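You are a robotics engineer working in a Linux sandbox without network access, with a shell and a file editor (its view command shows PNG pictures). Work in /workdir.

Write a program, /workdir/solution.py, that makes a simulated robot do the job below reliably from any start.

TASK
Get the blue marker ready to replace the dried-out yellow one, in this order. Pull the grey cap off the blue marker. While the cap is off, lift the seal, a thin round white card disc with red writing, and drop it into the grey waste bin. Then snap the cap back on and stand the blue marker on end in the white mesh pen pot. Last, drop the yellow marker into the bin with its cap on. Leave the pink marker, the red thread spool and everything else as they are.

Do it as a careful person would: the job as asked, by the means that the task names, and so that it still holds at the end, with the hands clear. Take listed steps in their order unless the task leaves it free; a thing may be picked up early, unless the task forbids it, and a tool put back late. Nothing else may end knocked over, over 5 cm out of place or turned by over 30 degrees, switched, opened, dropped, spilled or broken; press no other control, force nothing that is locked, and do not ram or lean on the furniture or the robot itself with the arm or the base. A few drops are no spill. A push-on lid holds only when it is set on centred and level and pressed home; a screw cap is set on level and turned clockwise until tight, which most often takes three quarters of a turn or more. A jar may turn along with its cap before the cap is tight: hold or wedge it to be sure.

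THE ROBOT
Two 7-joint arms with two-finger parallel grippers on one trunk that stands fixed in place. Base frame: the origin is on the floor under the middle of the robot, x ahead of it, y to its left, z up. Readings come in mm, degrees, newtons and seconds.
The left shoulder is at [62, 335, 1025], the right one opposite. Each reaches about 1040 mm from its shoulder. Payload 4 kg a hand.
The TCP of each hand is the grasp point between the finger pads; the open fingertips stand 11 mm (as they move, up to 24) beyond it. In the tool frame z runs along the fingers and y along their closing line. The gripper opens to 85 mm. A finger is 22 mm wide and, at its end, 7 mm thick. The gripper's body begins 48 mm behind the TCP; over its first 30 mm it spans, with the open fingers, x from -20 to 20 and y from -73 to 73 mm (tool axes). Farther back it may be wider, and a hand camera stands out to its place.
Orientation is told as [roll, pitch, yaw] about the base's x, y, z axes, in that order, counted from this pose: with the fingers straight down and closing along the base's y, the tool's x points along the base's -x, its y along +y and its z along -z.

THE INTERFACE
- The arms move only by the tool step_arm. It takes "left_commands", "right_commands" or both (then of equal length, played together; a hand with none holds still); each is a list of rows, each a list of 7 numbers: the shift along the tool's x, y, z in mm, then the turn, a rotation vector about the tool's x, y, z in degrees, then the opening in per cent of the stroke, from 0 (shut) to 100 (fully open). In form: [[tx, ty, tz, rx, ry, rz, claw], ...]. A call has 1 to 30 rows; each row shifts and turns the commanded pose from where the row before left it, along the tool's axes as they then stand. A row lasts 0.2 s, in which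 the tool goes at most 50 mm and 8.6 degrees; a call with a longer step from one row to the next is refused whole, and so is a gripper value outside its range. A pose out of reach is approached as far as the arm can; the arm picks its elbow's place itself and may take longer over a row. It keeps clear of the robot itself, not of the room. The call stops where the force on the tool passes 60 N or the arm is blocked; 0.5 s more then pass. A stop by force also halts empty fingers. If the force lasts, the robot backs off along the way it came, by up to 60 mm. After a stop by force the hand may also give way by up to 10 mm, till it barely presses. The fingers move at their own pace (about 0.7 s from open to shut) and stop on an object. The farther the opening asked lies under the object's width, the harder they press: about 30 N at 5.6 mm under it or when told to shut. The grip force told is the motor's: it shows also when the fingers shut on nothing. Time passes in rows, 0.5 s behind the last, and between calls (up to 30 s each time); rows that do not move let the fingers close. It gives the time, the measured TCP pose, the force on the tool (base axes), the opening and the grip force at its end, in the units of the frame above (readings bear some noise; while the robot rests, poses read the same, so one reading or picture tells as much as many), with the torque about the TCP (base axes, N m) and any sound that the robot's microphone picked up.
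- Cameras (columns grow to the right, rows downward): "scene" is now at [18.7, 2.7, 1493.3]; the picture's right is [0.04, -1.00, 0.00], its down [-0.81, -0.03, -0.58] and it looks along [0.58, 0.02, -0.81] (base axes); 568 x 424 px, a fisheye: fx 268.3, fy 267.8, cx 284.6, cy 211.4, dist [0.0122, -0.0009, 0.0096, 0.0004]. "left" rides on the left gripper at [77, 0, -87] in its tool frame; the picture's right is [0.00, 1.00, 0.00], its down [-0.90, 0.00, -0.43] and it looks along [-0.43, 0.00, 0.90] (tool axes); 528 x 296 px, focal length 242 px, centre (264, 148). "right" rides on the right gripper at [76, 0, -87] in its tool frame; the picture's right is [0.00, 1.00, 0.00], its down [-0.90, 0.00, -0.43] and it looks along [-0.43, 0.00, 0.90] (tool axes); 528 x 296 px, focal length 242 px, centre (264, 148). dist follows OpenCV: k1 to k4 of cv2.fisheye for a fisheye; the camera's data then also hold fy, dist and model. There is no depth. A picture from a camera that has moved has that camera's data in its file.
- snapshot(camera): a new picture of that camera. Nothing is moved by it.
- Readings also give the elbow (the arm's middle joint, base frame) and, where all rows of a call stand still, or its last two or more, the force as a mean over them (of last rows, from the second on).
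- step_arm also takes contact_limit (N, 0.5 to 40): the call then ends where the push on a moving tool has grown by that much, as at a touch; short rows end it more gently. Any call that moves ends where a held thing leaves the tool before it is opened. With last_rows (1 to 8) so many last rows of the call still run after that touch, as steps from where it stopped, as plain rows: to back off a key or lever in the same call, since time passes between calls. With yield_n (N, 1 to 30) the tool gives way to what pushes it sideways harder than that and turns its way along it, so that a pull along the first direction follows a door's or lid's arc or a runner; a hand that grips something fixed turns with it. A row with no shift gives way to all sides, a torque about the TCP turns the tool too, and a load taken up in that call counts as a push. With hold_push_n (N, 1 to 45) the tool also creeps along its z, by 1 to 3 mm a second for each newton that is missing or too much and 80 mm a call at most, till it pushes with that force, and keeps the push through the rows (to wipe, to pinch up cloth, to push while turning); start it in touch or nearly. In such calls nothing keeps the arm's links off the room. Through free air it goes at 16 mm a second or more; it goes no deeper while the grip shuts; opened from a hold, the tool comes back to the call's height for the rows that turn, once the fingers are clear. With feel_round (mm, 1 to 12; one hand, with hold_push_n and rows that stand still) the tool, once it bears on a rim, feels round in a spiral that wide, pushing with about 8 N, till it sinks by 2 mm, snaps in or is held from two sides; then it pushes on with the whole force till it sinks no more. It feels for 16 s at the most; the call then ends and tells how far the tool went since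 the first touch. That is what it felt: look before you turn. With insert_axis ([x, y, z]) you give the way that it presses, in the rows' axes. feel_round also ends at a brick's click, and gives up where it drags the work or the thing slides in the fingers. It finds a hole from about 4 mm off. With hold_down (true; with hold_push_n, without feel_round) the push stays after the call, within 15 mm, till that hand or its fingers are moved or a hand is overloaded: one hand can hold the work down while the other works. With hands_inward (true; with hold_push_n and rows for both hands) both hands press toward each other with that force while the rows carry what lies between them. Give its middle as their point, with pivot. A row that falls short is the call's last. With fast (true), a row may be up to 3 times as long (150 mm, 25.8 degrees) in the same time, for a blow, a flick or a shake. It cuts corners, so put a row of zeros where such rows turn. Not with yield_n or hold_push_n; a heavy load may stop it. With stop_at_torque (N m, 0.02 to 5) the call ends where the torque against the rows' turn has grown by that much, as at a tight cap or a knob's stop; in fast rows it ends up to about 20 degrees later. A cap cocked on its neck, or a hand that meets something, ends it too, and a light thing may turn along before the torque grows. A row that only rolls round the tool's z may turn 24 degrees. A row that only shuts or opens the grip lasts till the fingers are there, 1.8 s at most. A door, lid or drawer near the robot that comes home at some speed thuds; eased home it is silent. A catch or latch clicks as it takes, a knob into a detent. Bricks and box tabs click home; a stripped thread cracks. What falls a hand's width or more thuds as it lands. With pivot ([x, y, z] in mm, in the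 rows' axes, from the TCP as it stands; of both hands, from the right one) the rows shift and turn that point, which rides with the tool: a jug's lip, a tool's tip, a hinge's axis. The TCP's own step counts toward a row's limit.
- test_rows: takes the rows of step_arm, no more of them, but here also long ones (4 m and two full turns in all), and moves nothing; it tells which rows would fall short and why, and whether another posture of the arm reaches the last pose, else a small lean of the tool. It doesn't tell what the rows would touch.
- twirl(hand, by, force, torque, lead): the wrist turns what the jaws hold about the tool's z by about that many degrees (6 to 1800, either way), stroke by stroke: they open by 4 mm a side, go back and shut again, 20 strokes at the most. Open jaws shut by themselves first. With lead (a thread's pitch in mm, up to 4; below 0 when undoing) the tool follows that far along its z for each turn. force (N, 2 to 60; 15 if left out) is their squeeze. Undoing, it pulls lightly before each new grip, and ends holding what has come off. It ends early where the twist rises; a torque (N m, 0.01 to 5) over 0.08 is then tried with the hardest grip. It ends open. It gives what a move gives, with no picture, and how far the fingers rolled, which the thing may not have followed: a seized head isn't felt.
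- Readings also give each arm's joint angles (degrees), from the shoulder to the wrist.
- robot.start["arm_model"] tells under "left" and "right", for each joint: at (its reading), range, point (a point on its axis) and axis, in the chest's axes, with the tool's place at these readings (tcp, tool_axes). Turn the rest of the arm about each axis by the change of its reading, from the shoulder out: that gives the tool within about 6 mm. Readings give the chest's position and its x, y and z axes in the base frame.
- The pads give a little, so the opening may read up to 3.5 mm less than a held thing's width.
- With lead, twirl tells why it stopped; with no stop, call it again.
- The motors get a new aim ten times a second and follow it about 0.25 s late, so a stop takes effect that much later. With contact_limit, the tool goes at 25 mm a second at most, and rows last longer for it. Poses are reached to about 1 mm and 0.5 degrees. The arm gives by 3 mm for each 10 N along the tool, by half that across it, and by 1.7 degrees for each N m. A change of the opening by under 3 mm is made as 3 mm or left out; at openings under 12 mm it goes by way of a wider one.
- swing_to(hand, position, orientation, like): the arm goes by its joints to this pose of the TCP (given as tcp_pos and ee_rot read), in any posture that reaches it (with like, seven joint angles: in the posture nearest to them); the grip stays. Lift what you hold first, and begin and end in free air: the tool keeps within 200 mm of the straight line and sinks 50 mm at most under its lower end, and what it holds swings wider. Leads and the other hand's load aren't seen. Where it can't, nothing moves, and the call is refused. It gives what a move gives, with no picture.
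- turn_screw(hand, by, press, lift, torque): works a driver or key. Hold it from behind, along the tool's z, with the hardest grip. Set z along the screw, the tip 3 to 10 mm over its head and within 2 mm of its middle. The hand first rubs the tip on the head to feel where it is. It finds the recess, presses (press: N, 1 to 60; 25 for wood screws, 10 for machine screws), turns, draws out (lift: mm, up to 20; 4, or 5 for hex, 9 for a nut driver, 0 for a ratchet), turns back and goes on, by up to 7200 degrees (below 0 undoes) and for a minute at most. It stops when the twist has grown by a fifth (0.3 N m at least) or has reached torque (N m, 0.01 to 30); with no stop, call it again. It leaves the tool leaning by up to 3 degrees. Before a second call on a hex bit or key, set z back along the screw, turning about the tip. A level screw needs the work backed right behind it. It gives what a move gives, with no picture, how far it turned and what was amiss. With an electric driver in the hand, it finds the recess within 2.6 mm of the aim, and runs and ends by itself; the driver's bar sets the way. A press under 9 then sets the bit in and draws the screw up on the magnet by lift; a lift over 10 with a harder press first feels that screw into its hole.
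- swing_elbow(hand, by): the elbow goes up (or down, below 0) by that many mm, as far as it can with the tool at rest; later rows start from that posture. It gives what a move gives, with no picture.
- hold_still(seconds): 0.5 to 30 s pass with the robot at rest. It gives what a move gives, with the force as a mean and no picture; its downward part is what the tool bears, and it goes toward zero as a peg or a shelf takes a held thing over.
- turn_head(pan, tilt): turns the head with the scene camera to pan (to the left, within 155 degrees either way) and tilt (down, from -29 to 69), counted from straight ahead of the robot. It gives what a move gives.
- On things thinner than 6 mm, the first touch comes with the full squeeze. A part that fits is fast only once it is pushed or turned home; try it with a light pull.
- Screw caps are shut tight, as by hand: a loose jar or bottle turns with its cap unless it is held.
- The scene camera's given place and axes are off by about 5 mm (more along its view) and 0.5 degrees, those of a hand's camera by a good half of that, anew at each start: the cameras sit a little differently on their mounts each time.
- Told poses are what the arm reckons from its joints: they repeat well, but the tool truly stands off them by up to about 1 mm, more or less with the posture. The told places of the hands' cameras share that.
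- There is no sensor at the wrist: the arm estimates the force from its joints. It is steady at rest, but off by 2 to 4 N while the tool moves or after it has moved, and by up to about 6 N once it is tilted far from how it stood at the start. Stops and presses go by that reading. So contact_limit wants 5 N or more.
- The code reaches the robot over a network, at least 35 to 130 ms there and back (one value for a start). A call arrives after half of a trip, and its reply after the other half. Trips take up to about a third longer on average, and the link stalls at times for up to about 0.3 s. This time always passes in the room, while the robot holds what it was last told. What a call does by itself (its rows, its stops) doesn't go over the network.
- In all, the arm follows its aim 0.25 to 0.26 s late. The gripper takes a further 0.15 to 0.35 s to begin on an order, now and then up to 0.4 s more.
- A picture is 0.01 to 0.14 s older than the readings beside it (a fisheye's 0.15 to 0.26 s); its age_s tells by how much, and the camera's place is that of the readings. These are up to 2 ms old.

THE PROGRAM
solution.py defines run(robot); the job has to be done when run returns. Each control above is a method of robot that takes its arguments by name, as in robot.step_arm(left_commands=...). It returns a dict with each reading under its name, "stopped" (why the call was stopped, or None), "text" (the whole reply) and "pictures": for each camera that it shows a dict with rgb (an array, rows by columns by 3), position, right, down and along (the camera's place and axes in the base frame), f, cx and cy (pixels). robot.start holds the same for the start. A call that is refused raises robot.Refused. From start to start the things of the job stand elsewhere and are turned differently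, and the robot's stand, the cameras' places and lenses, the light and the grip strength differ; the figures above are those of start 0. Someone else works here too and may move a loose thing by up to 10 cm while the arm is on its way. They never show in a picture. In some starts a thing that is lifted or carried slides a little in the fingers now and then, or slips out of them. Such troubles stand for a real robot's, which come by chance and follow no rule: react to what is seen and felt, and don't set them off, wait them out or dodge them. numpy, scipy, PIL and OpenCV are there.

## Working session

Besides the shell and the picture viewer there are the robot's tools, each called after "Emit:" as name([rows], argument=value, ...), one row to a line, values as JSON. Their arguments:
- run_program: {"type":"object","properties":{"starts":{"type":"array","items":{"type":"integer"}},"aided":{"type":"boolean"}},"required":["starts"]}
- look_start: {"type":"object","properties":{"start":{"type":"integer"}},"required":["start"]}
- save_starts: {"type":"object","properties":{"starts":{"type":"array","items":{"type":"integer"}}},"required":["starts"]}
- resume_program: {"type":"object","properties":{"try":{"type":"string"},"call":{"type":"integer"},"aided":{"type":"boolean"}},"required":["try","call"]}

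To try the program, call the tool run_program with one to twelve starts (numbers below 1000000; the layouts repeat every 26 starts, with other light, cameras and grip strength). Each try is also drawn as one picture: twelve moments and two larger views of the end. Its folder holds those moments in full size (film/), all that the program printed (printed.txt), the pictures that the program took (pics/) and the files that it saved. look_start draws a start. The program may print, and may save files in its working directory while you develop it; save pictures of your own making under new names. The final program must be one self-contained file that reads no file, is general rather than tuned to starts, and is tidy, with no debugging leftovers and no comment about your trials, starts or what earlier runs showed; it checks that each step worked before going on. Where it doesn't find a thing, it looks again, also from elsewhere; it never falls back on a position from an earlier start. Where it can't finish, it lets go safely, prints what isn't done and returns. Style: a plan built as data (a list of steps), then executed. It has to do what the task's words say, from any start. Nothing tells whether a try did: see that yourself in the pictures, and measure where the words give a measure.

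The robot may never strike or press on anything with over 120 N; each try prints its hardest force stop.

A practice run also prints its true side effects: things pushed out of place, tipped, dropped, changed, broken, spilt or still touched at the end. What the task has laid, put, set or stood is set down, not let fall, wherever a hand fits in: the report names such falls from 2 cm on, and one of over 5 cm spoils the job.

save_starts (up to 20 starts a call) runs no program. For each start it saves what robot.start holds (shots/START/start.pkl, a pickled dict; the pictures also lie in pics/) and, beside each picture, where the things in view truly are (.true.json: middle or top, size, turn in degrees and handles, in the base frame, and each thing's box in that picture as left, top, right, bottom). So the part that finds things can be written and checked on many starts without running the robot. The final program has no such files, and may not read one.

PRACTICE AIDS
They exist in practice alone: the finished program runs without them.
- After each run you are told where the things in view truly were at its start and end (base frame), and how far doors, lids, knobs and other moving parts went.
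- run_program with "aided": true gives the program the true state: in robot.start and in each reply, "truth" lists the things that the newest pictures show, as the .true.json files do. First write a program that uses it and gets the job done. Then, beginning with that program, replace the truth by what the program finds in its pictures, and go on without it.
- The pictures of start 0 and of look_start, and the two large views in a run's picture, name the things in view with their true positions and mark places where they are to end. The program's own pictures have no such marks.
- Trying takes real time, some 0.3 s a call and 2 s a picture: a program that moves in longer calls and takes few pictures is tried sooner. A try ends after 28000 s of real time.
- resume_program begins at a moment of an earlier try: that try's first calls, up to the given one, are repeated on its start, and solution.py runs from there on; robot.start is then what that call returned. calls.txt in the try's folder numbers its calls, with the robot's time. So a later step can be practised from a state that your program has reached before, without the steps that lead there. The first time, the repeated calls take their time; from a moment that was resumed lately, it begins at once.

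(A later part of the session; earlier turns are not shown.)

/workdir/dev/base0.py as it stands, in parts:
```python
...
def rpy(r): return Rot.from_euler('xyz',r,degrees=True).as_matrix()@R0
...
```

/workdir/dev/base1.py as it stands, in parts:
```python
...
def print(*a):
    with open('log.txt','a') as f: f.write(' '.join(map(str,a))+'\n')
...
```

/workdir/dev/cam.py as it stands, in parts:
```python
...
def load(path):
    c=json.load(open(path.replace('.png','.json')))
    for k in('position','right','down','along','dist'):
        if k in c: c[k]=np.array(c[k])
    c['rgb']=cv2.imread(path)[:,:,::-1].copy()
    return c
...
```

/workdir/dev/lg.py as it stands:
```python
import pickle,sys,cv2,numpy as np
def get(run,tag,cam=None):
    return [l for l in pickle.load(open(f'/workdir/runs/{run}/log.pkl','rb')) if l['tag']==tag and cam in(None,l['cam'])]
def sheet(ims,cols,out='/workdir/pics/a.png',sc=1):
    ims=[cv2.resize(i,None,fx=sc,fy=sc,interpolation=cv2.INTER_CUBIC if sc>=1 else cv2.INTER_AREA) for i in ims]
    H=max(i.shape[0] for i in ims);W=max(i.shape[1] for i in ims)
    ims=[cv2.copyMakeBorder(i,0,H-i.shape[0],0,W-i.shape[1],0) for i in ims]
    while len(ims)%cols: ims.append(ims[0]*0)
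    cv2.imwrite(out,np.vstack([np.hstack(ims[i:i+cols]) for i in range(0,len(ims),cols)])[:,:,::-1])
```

Emit:
resume_program(try="008_start10", call=34, aided=true)

```text
start 10: the program ran to its end; ended at 48 s after 3 calls; force stops 0; side effects: topper is still touched; blue marker/cap is still touched; picture: runs/009_start10/film.png
truly, at the start (base frame, mm): marker middle [600.0, -202.0, 768.0], turned -90.0 degrees; round greeting topper middle [600.0, -60.0, 803.0], turned -90.0 degrees; pen pot top [506.0, -520.0, 764.0], turned 114.0 degrees; marker middle [580.0, 38.0, 768.0], turned -90.0 degrees; waste bin middle [552.0, 284.0, 895.0], turned 90.0 degrees
truly, at the end (base frame, mm): marker middle [601.0, -201.0, 768.0], turned -90.0 degrees; round greeting topper middle [550.0, 285.0, 1094.0], turned -90.0 degrees; bin top [552.0, 284.0, 764.0], turned 90.0 degrees; pen pot top [506.0, -520.0, 764.0], turned 114.0 degrees; marker middle [580.0, 38.0, 768.0], turned -90.0 degrees; marker cap middle [600.0, -313.0, 768.0], turned 1.0 degrees; bone folder middle [815.0, -317.0, 763.0], turned -139.0 degrees; pen pot middle [506.0, -520.0, 809.0], turned 114.0 degrees; pack of red rhinestones middle [825.0, -434.0, 771.0], turned -64.0 degrees; unfinished gift box middle [808.0, -167.0, 780.0], turned 44.0 degrees; thread spool middle [600.0, -60.0, 781.0], turned -90.0 degrees; gift box lip middle [795.0, -144.0, 783.0], turned to -0.0 degrees (shut 0.0, open 36.0); waste bin middle [552.0, 284.0, 895.0], turned 90.0 degrees; tapered flap middle [852.0, -202.0, 815.0], turned to -2.0 degrees (shut 90.0, open -2.0); gift box lip middle [821.0, -119.0, 783.0], turned to -0.0 degrees (shut 0.0, open 36.0); gift tag middle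 [750.0, -610.0, 760.0], turned -86.0 degrees
truly, parts that move: gift box lip turns from 0 (shut) to 36 (open) degrees: -0 at the start, -0 to -0 on the way, -0 at the end; tapered flap turns from 90 (shut) to -2 (open) degrees: -2 at the start, -2 to -2 on the way, -2 at the end; gift box side turns from 0 (shut) to 10 (open) degrees: 0 at the start, 0 to 0 on the way, 0 at the end; square flap turns from 90 (shut) to 6 (open) degrees: 6 at the start, 6 to 6 on the way, 6 at the end; rhinestone pack end turns from -30 (shut) to 30 (open) degrees: 16.5 at the start, 16.5 to 16.5 on the way, 16.5 at the end; gift box lip turns from 0 (shut) to 36 (open) degrees: -0 at the start, -0 to -0 on the way, -0 at the end
 l 45.4 [ 503.2  -59.7 1130. ] e [-1.3 -0.5 -0.3] 0.3 F [-1.3, -0.1, -0.9] w 0.3 25.6 q [ 58  42  -7  43  44 102 -10]  
 l 47.8 [ 552.  284. 1140.] e [-2.3  0.   0. ] 0.6 F [1.8, -0.2, -1.6] w 0.3 26.0 q [-11  28 -31  56  14  98  75]  
[('round greeting topper', [550.0, 285.0, 1094.0]), ('bin', None), ('waste bin', [552.0, 284.0, 895.0])]
```

```bash
cd /workdir/dev; python3 - <<'E'
from lg import *
from base0 import rpy
np.set_printoptions(precision=2,suppress=True,linewidth=170)
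from scipy.spatial.transform import Rotation as Rot
N=np.array([[0,1,0],[-.9027,0,-.4303],[-.4303,0,.9027]]).T
for run in ['008_start4','008_start5','008_start6','008_start7']:
    for h in('left','right'):
        A=[]
        for l in pickle.load(open(f'/workdir/runs/{run}/log.pkl','rb')):
            if l['cam']==h:
                c=l['pic'];R=rpy(l['read'][h+'_ee_rot']);p=np.array(l['read'][h+'_tcp_pos'])
                A.append(np.r_[R.T@(c['position']-p),Rot.from_matrix(R.T@np.array([c['right'],c['down'],c['along']]).T@N.T).as_rotvec(degrees=True)])
        print(run,h,np.mean(A,0),np.std(A,0))
print(l['own'])
E
```

```text
008_start4 left [ 76.1   -0.37 -85.82  -0.     0.01  -0.04] [0.51 0.63 0.32 0.05 0.05 0.04]
008_start4 right [ 75.72  -0.66 -86.5    0.03  -0.02  -0.03] [0.56 0.08 0.64 0.05 0.04 0.02]
008_start5 left [ 75.83   0.31 -86.35   0.05  -0.07   0.04] [0.3  0.32 0.35 0.06 0.06 0.04]
008_start5 right [ 76.15   0.68 -86.47   0.02   0.02   0.03] [0.39 0.29 0.15 0.08 0.06 0.03]
008_start6 left [ 76.69   0.34 -86.09   0.03  -0.05   0.03] [0.42 0.44 0.48 0.06 0.06 0.05]
008_start6 right [ 77.02  -0.11 -86.28  -0.03   0.02   0.01] [0.2  0.4  0.5  0.05 0.02 0.03]
008_start7 left [ 75.73  -0.18 -85.87   0.01  -0.03   0.02] [0.54 0.51 0.34 0.06 0.07 0.05]
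008_start7 right [ 75.73  -0.02 -86.51  -0.    -0.01   0.03] [0.4  0.25 0.52 0.05 0.03 0.03]
{'stopped': None, 'text': 'taken', 'taken': ''}
```

```bash
cd /workdir/dev; cat > v1.py <<'E'
import itertools, cv2, numpy as np
from scipy.ndimage import map_coordinates
from scipy.spatial.transform import Rotation
MOUNT_AT = np.array([76.3, 0.0, -86.2])
MOUNT_AXES = np.array([[0, 1, 0], [-0.9027, 0, -0.4303], [-0.4303, 0, 0.9027]]).T
def climb(score, start, steps, rounds=6, reach=2):
    best, steps = np.array(start, float), np.array(steps, float)
    for turn in range(rounds):
        n = reach if turn == 0 else 1
        grid = np.array(list(itertools.product(range(-n, n + 1), repeat=len(best))))
        for _ in range(4):
            tries = best + grid * steps
            values = score(tries)
            top = tries[np.argmax(values)]
            moved, best = not np.allclose(top, best), top
            if not moved or n > 1: break
        steps = steps / 2
    return best, values.max()
def pick(image, uv):
    flat = uv.reshape(-1, 2)
    return map_coordinates(image, [flat[:, 1], flat[:, 0]], order=1, mode='nearest').reshape(uv.shape[:-1])
def outline(g):
    gap, tip, side, r, rt = g
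    pts = [(-side, z, -1, 0) for z in np.linspace(-19, tip - r - 1, 14)]
    pts += [(-side + r - r * np.cos(a), tip - r + r * np.sin(a), -np.cos(a), np.sin(a)) for a in np.radians([20, 45, 70])]
    pts += [(x, tip, 0, 1) for x in np.linspace(-side + r + 1, side - r - 1, 8)]
    P = [(x, gap, z) for x, z, _, _ in pts]; N = [(nx, 0, nz) for _, _, nx, nz in pts]
    for y in np.linspace(0.8, 6, 8):
        P.append((side - rt, gap + y, tip - rt)); N.append((.6, 0, .8))
    P, N = np.array(P), np.array(N); m = np.array([1, -1, 1])
    return np.vstack([P, P * m]), np.vstack([N, N])
def finger_score(pic, g):
    grey = cv2.GaussianBlur(pic['rgb'].astype(np.float32).mean(2), (0, 0), 0.7)
    P, N = outline(g)
    def uv(Q): return np.stack([pic['cx'] - .5 + pic['f'] * Q[..., 0] / Q[..., 2], pic['cy'] - .5 + pic['f'] * Q[..., 1] / Q[..., 2]], -1)
    T = np.cross(N, [0, 1, 0]); k = len(P) // 2
    T[k - 8:k] = T[-8:] = [0, 1, 0]
    C = (P - MOUNT_AT) @ MOUNT_AXES
    t = uv(C + T @ MOUNT_AXES * .1) - uv(C); n = np.stack([t[:, 1], -t[:, 0]], -1); n /= np.linalg.norm(n, axis=1)[:, None]
    n *= np.sign(((uv(C + N @ MOUNT_AXES * .1) - uv(C)) * n).sum(1))[:, None]
    def score(X):
        Q = C[None] - X[:, None, :3]
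        if X.shape[1] > 3:
            a = np.radians(X[:, 3:4]); Q = np.stack([Q[..., 0] + a * Q[..., 1], Q[..., 1] - a * Q[..., 0], Q[..., 2]], -1)
        p = uv(Q); o, i = pick(grey, p + 1.0 * n), pick(grey, p - 1.0 * n)
        far = pick(grey, p + 3 * n)
        return np.clip((o - i) / (np.maximum(far, o) + 25), -.1, 1).mean(1)
    return score
def calib(pic, g):
    s = finger_score(pic, g)
    x, v = climb(s, [0, 0, 0], [.8, .8, 1.5], 2, 8)
    return climb(s, [*x, 0], [.4, .4, .8, .3], 5)
E
python3 - <<'E'
from v1 import *
from lg import *
import time
np.set_printoptions(precision=2,suppress=True,linewidth=170)
runs=['007_start1']+[f'008_start{s}' for s in range(4,12)]
pics=[get(r,t)[0]['pic'] for r in runs for t in('blue_high','cap_low')]
g=np.array([42.6,12,11,3,1.])
for it in range(5):
    t=time.time();X=[calib(p,g) for p in pics]; t=time.time()-t
    A=np.array([x for x,v in X]); print(it,g,A.mean(0),A.std(0),np.mean([v for x,v in X]).round(3),round(t/len(pics),2))
    for k in (1,3,4,2):
        c=[]
        for d in np.linspace(-1,1,9):
            h=g.copy();h[k]+=d*(2 if k==3 else 1); c.append((np.mean([climb(finger_score(p,h),x,[.2,.2,.4,.1],2,1)[1] for p,(x,v) in zip(pics,X)]),*h))
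        if k in(3,4): g=np.array(max(c)[1:])
        else: print('   ',k,np.array(c)[:,0]*100)
    if it==1: break
for r in runs:
    print(r,[ (lambda x:(str(x[0]),round(x[1],2)))(calib(get(r,t)[0]['pic'],g)) for t in('blue_high','blue_low','barrel_low','yellow_high')])
E
```

```text
0 [42.6 12.  11.   3.   1. ] [-0.37  0.33  2.24 -0.06] [1.93 1.88 2.75 0.22] 0.421 0.06
    1 [41.99 42.02 42.05 42.07 42.1  42.07 42.08 42.08 42.03]
    2 [37.3  38.86 42.14 44.02 44.5  43.54 41.09 37.75 35.69]
1 [42.6 12.  11.   5.   1.5] [-0.36  0.79  1.86 -0.06] [1.94 1.89 2.71 0.21] 0.446 0.05
    1 [44.49 44.49 44.53 44.57 44.6  44.56 44.56 44.57 44.54]
    2 [37.27 39.12 42.1  43.92 44.61 43.55 41.1  37.74 36.15]
007_start1 [('[-0.88  0.33 -4.45 -0.19]', np.float32(0.41)), ('[-0.88  0.35 -4.4  -0.19]', np.float32(0.45)), ('[-0.93  0.28 -4.7  -0.22]', np.float32(0.45)), ('[-0.82  0.23 -4.45 -0.13]', np.float32(0.41))]
008_start4 [('[-0.3 -2.   3.7  0. ]', np.float32(0.39)), ('[-0.3 -2.   3.7  0. ]', np.float32(0.42)), ('[-0.33 -2.05  3.45  0.  ]', np.float32(0.42)), ('[-0.28 -2.08  3.3   0.  ]', np.float32(0.39))]
008_start5 [('[ 1.25  3.58  2.   -0.3 ]', np.float32(0.41)), ('[ 1.25  3.6   2.15 -0.3 ]', np.float32(0.44)), ('[ 1.28  3.6   2.15 -0.3 ]', np.float32(0.44)), ('[ 1.25  3.58  2.   -0.3 ]', np.float32(0.41))]
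008_start6 [('[-3.08 -1.3   6.3  -0.26]', np.float32(0.47)), ('[-3.08 -1.3   6.25 -0.28]', np.float32(0.5)), ('[-3.1  -1.45  5.35 -0.28]', np.float32(0.5)), ('[-3.05 -1.33  6.2  -0.26]', np.float32(0.47))]
008_start7 [('[ 2.23  2.9   4.1  -0.26]', np.float32(0.47)), ('[ 2.18  2.9   4.05 -0.3 ]', np.float32(0.51)), ('[ 2.2   2.9   4.1  -0.28]', np.float32(0.5)), ('[ 2.2   2.9   4.15 -0.26]', np.float32(0.47))]
008_start8 [('[ 2.28 -0.6   2.3   0.  ]', np.float32(0.5)), ('[ 2.2  -0.63  2.35 -0.09]', np.float32(0.54)), ('[ 2.2  -0.55  1.65 -0.07]', np.float32(0.55)), ('[ 2.23 -0.78  2.45 -0.04]', np.float32(0.52))]
008_start9 [('[-3.75  3.25  1.8   0.52]', np.float32(0.44)), ('[-3.7   3.28  1.85  0.54]', np.float32(0.48)), ('[-3.7   3.28  1.85  0.54]', np.float32(0.48)), ('[-3.68  3.23  1.35  0.58]', np.float32(0.45))]
008_start10 [('[ 2.15 -0.6   3.8   0.02]', np.float32(0.43)), ('[ 2.15 -0.58  3.9   0.  ]', np.float32(0.47)), ('[ 2.15 -0.65  3.45  0.  ]', np.float32(0.47)), ('[ 2.25 -0.75  3.2   0.09]', np.float32(0.44))]
008_start11 [('[-0.2   2.65  4.25 -0.09]', np.float32(0.35)), ('[-0.1   2.7   4.15 -0.02]', np.float32(0.37)), ('[-0.18  2.65  4.2  -0.09]', np.float32(0.37)), ('[-0.18  2.63  4.15 -0.11]', np.float32(0.34))]
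```

```bash
cd /workdir/dev; cat > p_head.py <<'E'
"""Ready the blue marker, bin the seal and the yellow marker.

The left hand holds the blue barrel on the table while the right hand pulls
the cap off and keeps it. The left hand pinches the seal by its faces and
drops it into the bin, then holds the barrel again for the cap. The right hand
stands the marker in the pot, and the left hand bins the yellow marker.

Lengths are in mm, angles in degrees, places in the robot's base frame.
"""
import itertools
from dataclasses import dataclass, replace

import cv2
import numpy as np
from scipy.ndimage import map_coordinates
from scipy.spatial.transform import Rotation

# The workplace and its things.
TABLE = 760.0
ROD_RADIUS, BARREL_LENGTH, CAP_LENGTH, NIB_LENGTH = 8.0, 104.0, 36.0, 26.0
SEAL_RADIUS, SPOOL_RADIUS, SPOOL_HEIGHT = 25.0, 14.0, 43.0
POT_RADIUS, POT_HEIGHT = 40.0, 98.0
BIN_RADIUS, BIN_FOOT_RADIUS, BIN_HEIGHT = 120.0, 92.0, 270.0
FLOOR_THICKNESS = 4.0
AXIS_HEIGHT = TABLE + ROD_RADIUS

# The hand, in its tool frame.
STROKE = 85.0
TIP_REACH, PAD_HALF_WIDTH, PAD_CORNER = 23.5, 11.0, 5.0
MOUNT_AT = np.array([76.3, 0.0, -86.2])
MOUNT_AXES = np.array([[0, 1, 0], [-0.9027, 0, -0.4303], [-0.4303, 0, 0.9027]]).T
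OPEN_PAD_Y, OPEN_PAD_TIP = 42.6, 12.0

UP = np.array([0.0, 0.0, 1.0])
FINGERS_DOWN = np.diag([-1.0, 1.0, -1.0])


class Trouble(Exception):
    """A step did not work out."""


# ---------------------------------------------------------------- geometry

def unit(v):
    return v / np.linalg.norm(v, axis=-1, keepdims=True)


def towards(heading):
    """The level unit vector of a heading (or of each in an array)."""
    a = np.radians(heading)
    return np.stack([np.cos(a), np.sin(a), np.zeros_like(a)], -1)


def heading_of(v):
    return float(np.degrees(np.arctan2(v[1], v[0])))


def wrap(angle):
    return (angle + 180) % 360 - 180


def at_height(place, z):
    return np.array([place[0], place[1], z], float)


def level_distance(a, b):
    return float(np.hypot(a[0] - b[0], a[1] - b[1]))


def turn_about(axis, angle):
    return Rotation.from_rotvec(np.asarray(axis) * angle, degrees=True).as_matrix()


def tool_axes(heading, dip, roll=0.0):
    """Fingers pointing along a heading, dipped below level; the camera is on top at roll 0."""
    cos, sin = np.cos(np.radians(dip)), np.sin(np.radians(dip))
    z = cos * towards(heading) - sin * UP
    x = sin * towards(heading) + cos * UP
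    return np.column_stack([x, np.cross(z, x), z]) @ turn_about(UP, roll)


def climb(score, start, steps, rounds=6, reach=2):
    """Maximise a vectorised score on a grid that gets finer each round."""
    best, steps = np.array(start, float), np.array(steps, float)
    for span in [reach] + [1] * (rounds - 1):
        grid = np.array(list(itertools.product(range(-span, span + 1), repeat=len(best))))
        for _ in range(1 if span > 1 else 4):
            values = score(best + grid * steps)
            move = grid[np.argmax(values)]
            best = best + move * steps
            if not move.any():
                break
        steps = steps / 2
    return best, float(values.max())


@dataclass(frozen=True)
class Rod:
    """A marker lying on the table: where its coloured barrel ends, and which way the cap points."""
    shoulder: np.ndarray
    heading: float

    @property
    def axis(self):
        return towards(self.heading)

    def at(self, along):
        return self.shoulder + np.multiply.outer(along, self.axis)

    @property
    def middle(self):
        return self.at(-BARREL_LENGTH / 2)

    def offset_from(self, other):
        ends = np.array([0, -BARREL_LENGTH])
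        return float(np.linalg.norm(self.at(ends) - other.at(ends), axis=1).max())


E
cat > p_vision.py <<'E'
# ------------------------------------------------------------------ vision

def pick(image, uv):
    """Grey values of an image at any array of pixel places."""
    flat = uv.reshape(-1, 2)
    values = map_coordinates(image, [flat[:, 1], flat[:, 0]], order=1, mode="nearest")
    return values.reshape(uv.shape[:-1])


class View:
    """A picture, white-balanced, with its camera's place corrected by a mount offset."""

    def __init__(self, picture, offset=(0, 0, 0, 0)):
        self.picture = picture
        told = np.column_stack([picture["right"], picture["down"], picture["along"]])
        self.origin = picture["position"] + told @ np.array(offset[:3])
        self.axes = told @ turn_about(UP, offset[3])
        self.tool_axes = told @ MOUNT_AXES.T
        self.tcp = picture["position"] - self.tool_axes @ MOUNT_AT
        rgb = picture["rgb"].astype(np.float32)
        top = rgb.max(2)
        pale = (top - rgb.min(2) < 0.25 * top) & (top >= np.median(top))
        white = np.median(rgb[pale], 0) if pale.any() else np.ones(3)
        self.rgb = (rgb * (160 / np.maximum(white, 1))).astype(np.float32)
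        self.grey = self.rgb.mean(2)

    def project(self, points):
        p = self.picture
        x, y, z = np.moveaxis((points - self.origin) @ self.axes, -1, 0)
        if p.get("model") == "fisheye":
            radius = np.hypot(x, y) + 1e-9
            angle = np.arctan2(radius, z)
            scale = angle * np.polyval([*p["dist"][::-1], 1], angle ** 2) / radius
        else:
            scale = 1 / np.maximum(z, 1e-3)
        return np.stack([p["cx"] - 0.5 + p["f"] * x * scale,
                         p["cy"] - 0.5 + p.get("fy", p["f"]) * y * scale], -1)

    def shows(self, uv):
        rows, columns = self.grey.shape
        return ((uv >= 1) & (uv <= [columns - 2, rows - 2])).all(-1)

    def read(self, image, points):
        """Values of an image at points in the room; NaN outside the picture."""
        uv = self.project(points)
        return np.where(self.shows(uv), pick(image, uv), np.nan)

    def pixel_size(self, place):
        return np.linalg.norm(place - self.origin) / self.picture["f"]

    def plan_view(self, image, centre, half, cell):
        """The image as a map of the level plane through centre: values, places, validity."""
        half = np.broadcast_to(half, 2)
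        xs, ys = (c + cell * np.arange(-int(h / cell), int(h / cell) + 1) for c, h in zip(centre, half))
        places = np.stack(np.broadcast_arrays(xs[:, None], ys[None], centre[2]), -1)
        uv = self.project(places).astype(np.float32)
        values = cv2.remap(image, uv, None, cv2.INTER_LINEAR, borderMode=cv2.BORDER_REPLICATE)
        return values, places, self.shows(uv)

    def tint(self, colour):
        """How much of a colour each pixel holds; zero on greys, lit or shaded."""
        r, g, b = np.moveaxis(self.rgb, -1, 0)
        return {"blue": np.minimum(b - r, 1.6 * (b - g)),
                "yellow": np.minimum(r, 1.2 * g) - b,
                "red": r - np.maximum(g, b)}[colour]

    def purity(self, colour):
        return self.tint(colour) / (self.rgb.max(2) + 12)


def mount_offset(picture):
    """How a hand camera really sits (shift and roll), from the outline of the open finger pads."""
    side, tip, corner = PAD_HALF_WIDTH, OPEN_PAD_TIP, PAD_CORNER
    edge = [(-side, 0, z, -1, 0, 0, 0, 0, 1) for z in np.linspace(-19, tip - corner - 1, 14)]
    for cos, sin, _ in towards(np.array([20.0, 45, 70])):
        edge.append((corner * (1 - cos) - side, 0, tip - corner * (1 - sin), -cos, 0, sin, sin, 0, cos))
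    edge += [(x, 0, tip, 0, 0, 1, 1, 0, 0) for x in np.linspace(corner + 1 - side, side - corner - 1, 8)]
    edge += [(side - 1.5, y, tip - 1.5, 0.6, 0, 0.8, 0, 1, 0) for y in np.linspace(0.8, 6, 8)]
    edge = np.reshape(edge, (-1, 3, 3)) + [[0, OPEN_PAD_Y, 0], [0, 0, 0], [0, 0, 0]]
    point, outward, tangent = np.moveaxis(np.vstack([edge, edge * [1, -1, 1]]), 1, 0)
    point = (point - MOUNT_AT) @ MOUNT_AXES

    def pixel(q):
        return picture["f"] * q[..., :2] / q[..., 2:] + [picture["cx"] - 0.5, picture["cy"] - 0.5]

    normal = unit(pixel(point + 0.1 * tangent @ MOUNT_AXES) - pixel(point))[:, ::-1] * [1, -1]
    normal *= np.sign(((pixel(point + 0.1 * outward @ MOUNT_AXES) - pixel(point)) * normal).sum(1))[:, None]
    grey = cv2.GaussianBlur(picture["rgb"].astype(np.float32).mean(2), (0, 0), 0.7)

    def score(offsets):
        q = point - offsets[:, None, :3]
        if offsets.shape[1] > 3:
            q[..., :2] += np.radians(offsets[:, None, 3:]) * q[..., 1::-1] * [1, -1]
        inner, outer, beyond = (pick(grey, pixel(q) + k * normal) for k in (-1, 1, 3))
        return np.clip((outer - inner) / (np.maximum(outer, beyond) + 25), -0.1, 1).mean(1)

    rough, _ = climb(score, [0, 0, 0], [0.8, 0.8, 1.5], rounds=2, reach=10)
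    offset, quality = climb(score, [*rough, 0], [0.4, 0.4, 0.8, 0.3], rounds=5)
    return offset if quality > 0.25 else None


def rod_guesses(view, colour, centre, half):
    """Patches of a colour that could be a marker's barrel, the likeliest first."""
    centre = at_height(centre, AXIS_HEIGHT)
    cell = float(np.clip(view.pixel_size(centre), 1, 2))
    purity, places, valid = view.plan_view(view.purity(colour), centre, half, cell)
    blur = view.pixel_size(centre) > 1.5
    mask = (valid & (purity > {"blue": 0.5, "yellow": 0.6}[colour] - 0.12 * blur)).astype(np.uint8)
    mask = cv2.morphologyEx(mask, cv2.MORPH_CLOSE, np.ones((int(10 / cell) | 1,) * 2, np.uint8))
    count, labels = cv2.connectedComponents(mask)
    found = []
    for label in range(1, count):
        patch = labels == label
        if patch.sum() * cell ** 2 < 250:
            continue
        middle, sides, angle = cv2.minAreaRect(places[patch][:, :2].astype(np.float32))
        length, width = max(sides), min(sides)
        if 35 < length < 135 and width < 32:
            heading = angle + (0 if sides[0] > sides[1] else 90)
            shoulder = at_height(middle, AXIS_HEIGHT) + towards(heading) * BARREL_LENGTH / 2
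            doubt = abs(length - BARREL_LENGTH) / 60 + abs(width - 16) / 30 - purity[patch].mean()
            found.append((doubt, Rod(shoulder, heading)))
    return [rod for _, rod in sorted(found, key=lambda pair: pair[0])]


def fit_rod(view, colour, guess, slack=6.0):
    """Fit the barrel's two flanks and its shoulder to the picture. Gives the rod and the fit's quality."""
    tint = cv2.GaussianBlur(view.tint(colour), (0, 0), 0.6)
    inside = view.purity(colour) > 0.3
    level = np.percentile(tint[inside], 70) + 10 if inside.any() else 100
    stations = np.linspace(-BARREL_LENGTH + 3, -2, 34)
    step = max(view.pixel_size(guess.middle), 0.6)

    def contrast(points, outward):
        drop = view.read(tint, points - step * outward) - view.read(tint, points + step * outward)
        return np.nan_to_num(drop / level)

    def flanks(tries):
        axis = towards(guess.heading + tries[:, 1])[:, None]
        middle = guess.middle + tries[:, :1] * towards(guess.heading + 90)
        line = middle[:, None] + axis * (stations + BARREL_LENGTH / 2)[:, None]
        side = unit(np.cross(axis, line - view.origin))
        reach = (ROD_RADIUS + tries[:, 2])[:, None, None]
        return sum(contrast(line + k * reach * side, k * side).mean(1) for k in (-1, 1)) / 2

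    rough, _ = climb(lambda tries: flanks(np.c_[tries, np.zeros(len(tries))]), [0, 0],
                     [slack / 8, slack / 8], rounds=2, reach=8)
    (shift, swing, _), quality = climb(flanks, [*rough, 0], [0.3, 0.3, 0.3], rounds=4)
    heading = guess.heading + swing
    rod = Rod(guess.middle + shift * towards(guess.heading + 90) + towards(heading) * BARREL_LENGTH / 2, heading)
    side = unit(np.cross(rod.axis, rod.shoulder - view.origin))
    facing = np.cross(side, rod.axis)
    facing *= np.sign(facing @ (view.origin - rod.shoulder))
    arc = ROD_RADIUS * towards(np.linspace(-50, 50, 9))[:, :2] @ np.array([facing, side])

    def shoulder(tries):
        return contrast(rod.at(tries[:, 0])[:, None] + arc, rod.axis).mean(1)

    (along,), sharpness = climb(shoulder, [0], [slack / 12], rounds=4, reach=24)
    return (replace(rod, shoulder=rod.at(along)) if sharpness > 0.1 else rod), quality


def cap_evidence(view, colour, rod):
    """How much the stretch beyond the shoulder looks like a cap or a nib, not like bare table."""
    across = towards(rod.heading + 90)
    strip = rod.at(np.linspace(9, 32, 12))[:, None] + UP * 3
    on = view.read(view.grey, strip + np.linspace(-4.5, 4.5, 7)[:, None] * across)
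    beside = view.read(view.grey, strip + np.array([-22, -18, 18, 22])[:, None] * across)
    neck = view.read(view.grey, strip[:4] + np.linspace(-3, 3, 5)[:, None] * across)
    if np.isnan(on).any() or np.isnan(beside).all():
        return None
    table = np.nanpercentile(beside, 70)
    darker = 1 - min(np.percentile(on, 70), np.percentile(neck, 70)) / table
    return darker + 0.5 * nib_shows(view, colour, rod)


def nib_shows(view, colour, rod):
    """Whether the coloured felt tip is seen, as it is only with the cap off."""
    spots = rod.at(np.linspace(NIB_LENGTH - 6, NIB_LENGTH - 2, 5))[:, None]
    spots = spots + np.linspace(-1.5, 1.5, 5)[:, None] * towards(rod.heading + 90)
    return bool(np.nan_to_num(view.read(view.purity(colour), spots)).max() > 0.3)


def find_rod(view, colour, centre, half):
    """The marker of a colour near a place, seen whole, with its cap end told; or None."""
    for guess in rod_guesses(view, colour, centre, half)[:3]:
        rod, quality = fit_rod(view, colour, guess)
        other, _ = fit_rod(view, colour, Rod(rod.at(-BARREL_LENGTH), rod.heading + 180))
        votes = [cap_evidence(view, colour, end) for end in (rod, other)]
        if quality > 0.2 and None not in votes and abs(level_distance(rod.shoulder, other.shoulder) - BARREL_LENGTH) < 16:
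            best = rod if votes[0] > votes[1] else other
            return replace(best, heading=wrap(best.heading))
    return None


def ring_map(view, centre, half, cell, rings):
    """For each place near centre: how well edges run round it at these (radius, height) rings."""
    total = 0
    for radius, z in rings:
        margin = int(radius / cell) + 3
        blur = max(0.6, 0.5 * view.pixel_size(at_height(centre, z)) / cell)
        image, places, valid = view.plan_view(np.log(view.rgb + 20), at_height(centre, z),
                                              (np.floor(np.divide(half, cell)) + margin + 0.5) * cell, cell)
        image = cv2.GaussianBlur(image, (0, 0), blur)
        image = image + 1.5 * (image - image.mean(2, keepdims=True))
        dx, dy = (g * blur for g in np.gradient(image, axis=(0, 1)))
        weight = valid / ((dx * dx + dy * dy).sum(2) + 0.002)
        gx, gy = np.mgrid[-margin:margin + 1, -margin:margin + 1]
        band = np.exp(-0.5 * ((np.hypot(gx, gy) - radius / cell) / 0.6) ** 2)
        twice = 2 * np.arctan2(gy, gx)
        parts = (((dx * dx - dy * dy).sum(2), np.cos(twice)), (2 * (dx * dy).sum(2), np.sin(twice)))
        score = sum(cv2.filter2D((part * weight).astype(np.float32), -1, band * wave / band.sum())
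                    for part, wave in parts)
        total = total + score[margin:-margin, margin:-margin] / len(rings)
    return total, places[margin:-margin, margin:-margin]


def best_place(score, places):
    """The top of a score map, to a fraction of a cell, and its height."""
    i, j = np.unravel_index(np.argmax(score), score.shape)
    near = np.s_[max(i - 2, 0):i + 3, max(j - 2, 0):j + 3]
    weight = np.maximum(score[near] - score[i, j] + 0.25 * abs(score[i, j]) + 1e-9, 0)
    return np.tensordot(weight, places[near], 2) / weight.sum(), float(score[i, j])


E
cat > t1.py <<'E'
exec(open('p_head.py').read()+open('p_vision.py').read())
from lg import *
import time,glob
np.set_printoptions(precision=1,suppress=True,linewidth=190)
runs=['007_start1']+[f'008_start{s}' for s in range(4,12)]
OFF={r:{h:mount_offset(get(r,t)[0]['pic']) for h,t in(('left','blue_high'),('right','cap_low'))}|{'scene':(0,0,0,0)} for r in runs}
def V(r,t,c=None):
    l=get(r,t,c)[0]; return View(l['pic'],OFF[r][l['cam']]),l
def truth(l,name,near=None):
    c=[np.array(x.get('centre',x.get('top')),float) for x in l['truth'] if x['name']==name]
    if not c: return None
    return c[0] if near is None else min(c,key=lambda p:np.linalg.norm(p-near))
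E
python3 - <<'E'
exec(open('t1.py').read())
def f(v,l,col,c,h):
    rod=find_rod(v,col,c,h)
    if rod is None: return 'None'
    m=rod.at(-39); return f"{(m-truth(l,'marker',m))[:2]}{wrap(rod.heading+90):.1f}"
t=time.time()
for r in runs:
    print(r[-2:],*[f(*V(r,t,c),col,[600,-50],[300,500]) for t,c,col in(('survey','scene','blue'),('survey','scene','yellow'),('survey','right','blue'),('survey','left','yellow'))],'|',
      *[f(*V(r,t),col,V(r,t)[1]['T'][col],150) for t,col in(('blue_high','blue'),('blue_low','blue'),('barrel_low','blue'),('yellow_high','yellow'),('yellow_low','yellow'))])
print(time.time()-t)
E
```

```text
t1 [2.7 7.9]-3.4 [4.1 6.4]-0.8 [-0.3  1.3]0.7 [2.1 1.9]0.6 | [-0.3  0.3]-0.0 None None [-0.4 -0.3]0.4 [ 0.1 -0.6]0.1
t4 [-3.9  9.5]-3.2 [-1.7  3.8]-0.5 [-3.  -0.7]0.6 [  2.5 -32.9]1.1 | [1.5 0.9]-0.1 None None [0.6 0. ]0.3 None
t5 [-7.6 -0.2]-3.6 [-5.3 -0.2]-1.8 [0.7 0.4]0.5 [-2.1 -1.6]0.0 | [ 0.8 -1.3]0.1 None None [ 0.6 -2.2]-0.3 [ 0.6 -1. ]-0.3
t6 [8.4 1.8]-3.0 [7.8 5.3]-3.4 [-1.3  0.9]-1.1 [-1.4  1.6]0.3 | [-0.4 -0.4]-0.0 None None [-0.5 -1.1]-0.3 None
t7 [-1.6  3.6]-3.2 [2.5 1.7]-3.4 [ 1.6 -0.3]0.6 [0.9 1.1]0.1 | [0.2 0.6]-0.1 None None [ 0.6 -0.2]-0.2 [0.4 0. ]-0.1
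t8 [ 6.9 -5.5]-3.0 [ 6.7 -3.1]-0.8 [-2.3 -0.7]-1.1 [-1.   0.9]0.4 | [-1.5  0.4]0.3 None None [-1.2 -0.9]-0.2 [-1.4 -1.2]-0.1
t9 [-3.9 -2.8]-3.6 [-2.  -1.6]-2.8 [ 0.3 -0.4]0.4 [-0.1  0.9]0.3 | [-0.1 -0.6]-0.2 None None [-0.4 -0.5]-0.3 [-0.2 -0.4]0.0
10 [-5.4 -4.5]-3.0 [-4.7 -6.4]-0.5 [ 1.  -3.6]0.1 [ 2.4 -2.7]0.5 | [0.8 0.9]-0.3 None None [0.8 0.5]0.2 [ 1.  -0.2]0.1
11 [-5.1 -3.6]-3.6 [-1.7 -3.1]-2.2 [-0.6  2.1]0.5 [-1.8 -8.2]0.0 | [-1.8 -1.9]-0.3 None None [-0.5 -2.1]-0.4 [-0.7 -1.6]-0.3
9.350570917129517
```

```bash
cd /workdir; ls -la . dev runs | head -100; cat dev/p_head.py
```

```text
.:
total 36
drwxr-xr-x  7 agent agent 4096 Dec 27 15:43 .
drwxr-xr-x 22 root  root  4096 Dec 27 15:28 ..
drwxr-xr-x  2 agent agent 4096 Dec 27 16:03 dev
drwxr-xr-x  2 agent agent 4096 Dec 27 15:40 pics
drwxr-xr-x 16 agent agent 4096 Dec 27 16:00 runs
drwxr-xr-x 28 agent agent 4096 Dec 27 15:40 shots
-rw-r--r--  1 agent agent 3722 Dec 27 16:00 solution.py
drwxr-xr-x  3 agent agent 4096 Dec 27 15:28 start0
-rw-r--r--  1 agent agent  606 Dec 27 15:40 tab.py

dev:
total 76
drwxr-xr-x 2 agent agent  4096 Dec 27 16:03 .
drwxr-xr-x 7 agent agent  4096 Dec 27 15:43 ..
-rw-r--r-- 1 agent agent  1798 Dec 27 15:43 base0.py
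-rw-r--r-- 1 agent agent  3335 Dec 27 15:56 base1.py
-rw-r--r-- 1 agent agent  1133 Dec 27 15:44 cam.py
-rw-r--r-- 1 agent agent  1315 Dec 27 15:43 e1.py
-rw-r--r-- 1 agent agent  2546 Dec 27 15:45 e2.py
-rw-r--r-- 1 agent agent  4134 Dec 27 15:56 e3.py
-rw-r--r-- 1 agent agent   387 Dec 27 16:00 e4.py
-rw-r--r-- 1 agent agent  1750 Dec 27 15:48 kin.py
-rw-r--r-- 1 agent agent   638 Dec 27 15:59 lg.py
-rw-r--r-- 1 agent agent   778 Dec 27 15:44 mont.py
-rw-r--r-- 1 agent agent  3668 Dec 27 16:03 p_head.py
-rw-r--r-- 1 agent agent 11752 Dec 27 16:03 p_vision.py
-rw-r--r-- 1 agent agent   652 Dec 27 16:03 t1.py
-rw-r--r-- 1 agent agent  2752 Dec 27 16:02 v1.py

runs:
total 64
drwxr-xr-x 16 agent agent 4096 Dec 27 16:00 .
drwxr-xr-x  7 agent agent 4096 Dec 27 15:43 ..
drwxr-xr-x  3 agent agent 4096 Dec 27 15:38 002_start1
drwxr-xr-x  4 agent agent 4096 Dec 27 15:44 004_start0
drwxr-xr-x  4 agent agent 4096 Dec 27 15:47 005_start0
drwxr-xr-x  4 agent agent 4096 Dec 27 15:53 006_start1
drwxr-xr-x  4 agent agent 4096 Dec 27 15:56 007_start1
drwxr-xr-x  4 agent agent 4096 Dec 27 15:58 008_start10
drwxr-xr-x  4 agent agent 4096 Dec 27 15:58 008_start11
drwxr-xr-x  4 agent agent 4096 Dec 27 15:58 008_start4
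drwxr-xr-x  4 agent agent 4096 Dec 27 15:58 008_start5
drwxr-xr-x  4 agent agent 4096 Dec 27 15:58 008_start6
drwxr-xr-x  4 agent agent 4096 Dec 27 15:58 008_start7
drwxr-xr-x  4 agent agent 4096 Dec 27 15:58 008_start8
drwxr-xr-x  4 agent agent 4096 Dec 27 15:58 008_start9
drwxr-xr-x  4 agent agent 4096 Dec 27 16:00 009_start10
"""Ready the blue marker, bin the seal and the yellow marker.

The left hand holds the blue barrel on the table while the right hand pulls
the cap off and keeps it. The left hand pinches the seal by its faces and
drops it into the bin, then holds the barrel again for the cap. The right hand
stands the marker in the pot, and the left hand bins the yellow marker.

Lengths are in mm, angles in degrees, places in the robot's base frame.
"""
import itertools
from dataclasses import dataclass, replace

import cv2
import numpy as np
from scipy.ndimage import map_coordinates
from scipy.spatial.transform import Rotation

# The workplace and its things.
TABLE = 760.0
ROD_RADIUS, BARREL_LENGTH, CAP_LENGTH, NIB_LENGTH = 8.0, 104.0, 36.0, 26.0
SEAL_RADIUS, SPOOL_RADIUS, SPOOL_HEIGHT = 25.0, 14.0, 43.0
POT_RADIUS, POT_HEIGHT = 40.0, 98.0
BIN_RADIUS, BIN_FOOT_RADIUS, BIN_HEIGHT = 120.0, 92.0, 270.0
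FLOOR_THICKNESS = 4.0
AXIS_HEIGHT = TABLE + ROD_RADIUS

# The hand, in its tool frame.
STROKE = 85.0
TIP_REACH, PAD_HALF_WIDTH, PAD_CORNER = 23.5, 11.0, 5.0
MOUNT_AT = np.array([76.3, 0.0, -86.2])
MOUNT_AXES = np.array([[0, 1, 0], [-0.9027, 0, -0.4303], [-0.4303, 0, 0.9027]]).T
OPEN_PAD_Y, OPEN_PAD_TIP = 42.6, 12.0

UP = np.array([0.0, 0.0, 1.0])
FINGERS_DOWN = np.diag([-1.0, 1.0, -1.0])


class Trouble(Exception):
    """A step did not work out."""


# ---------------------------------------------------------------- geometry

def unit(v):
    return v / np.linalg.norm(v, axis=-1, keepdims=True)


def towards(heading):
    """The level unit vector of a heading (or of each in an array)."""
    a = np.radians(heading)
    return np.stack([np.cos(a), np.sin(a), np.zeros_like(a)], -1)


def heading_of(v):
    return float(np.degrees(np.arctan2(v[1], v[0])))


def wrap(angle):
    return (angle + 180) % 360 - 180


def at_height(place, z):
    return np.array([place[0], place[1], z], float)


def level_distance(a, b):
    return float(np.hypot(a[0] - b[0], a[1] - b[1]))


def turn_about(axis, angle):
    return Rotation.from_rotvec(np.asarray(axis) * angle, degrees=True).as_matrix()


def tool_axes(heading, dip, roll=0.0):
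    """Fingers pointing along a heading, dipped below level; the camera is on top at roll 0."""
    cos, sin = np.cos(np.radians(dip)), np.sin(np.radians(dip))
    z = cos * towards(heading) - sin * UP
    x = sin * towards(heading) + cos * UP
    return np.column_stack([x, np.cross(z, x), z]) @ turn_about(UP, roll)


def climb(score, start, steps, rounds=6, reach=2):
    """Maximise a vectorised score on a grid that gets finer each round."""
    best, steps = np.array(start, float), np.array(steps, float)
    for span in [reach] + [1] * (rounds - 1):
        grid = np.array(list(itertools.product(range(-span, span + 1), repeat=len(best))))
        for _ in range(1 if span > 1 else 4):
            values = score(best + grid * steps)
            move = grid[np.argmax(values)]
            best = best + move * steps
            if not move.any():
                break
        steps = steps / 2
    return best, float(values.max())


@dataclass(frozen=True)
class Rod:
    """A marker lying on the table: where its coloured barrel ends, and which way the cap points."""
    shoulder: np.ndarray
    heading: float

    @property
    def axis(self):
        return towards(self.heading)

    def at(self, along):
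        return self.shoulder + np.multiply.outer(along, self.axis)

    @property
    def middle(self):
        return self.at(-BARREL_LENGTH / 2)

    def offset_from(self, other):
        ends = np.array([0, -BARREL_LENGTH])
        return float(np.linalg.norm(self.at(ends) - other.at(ends), axis=1).max())
```

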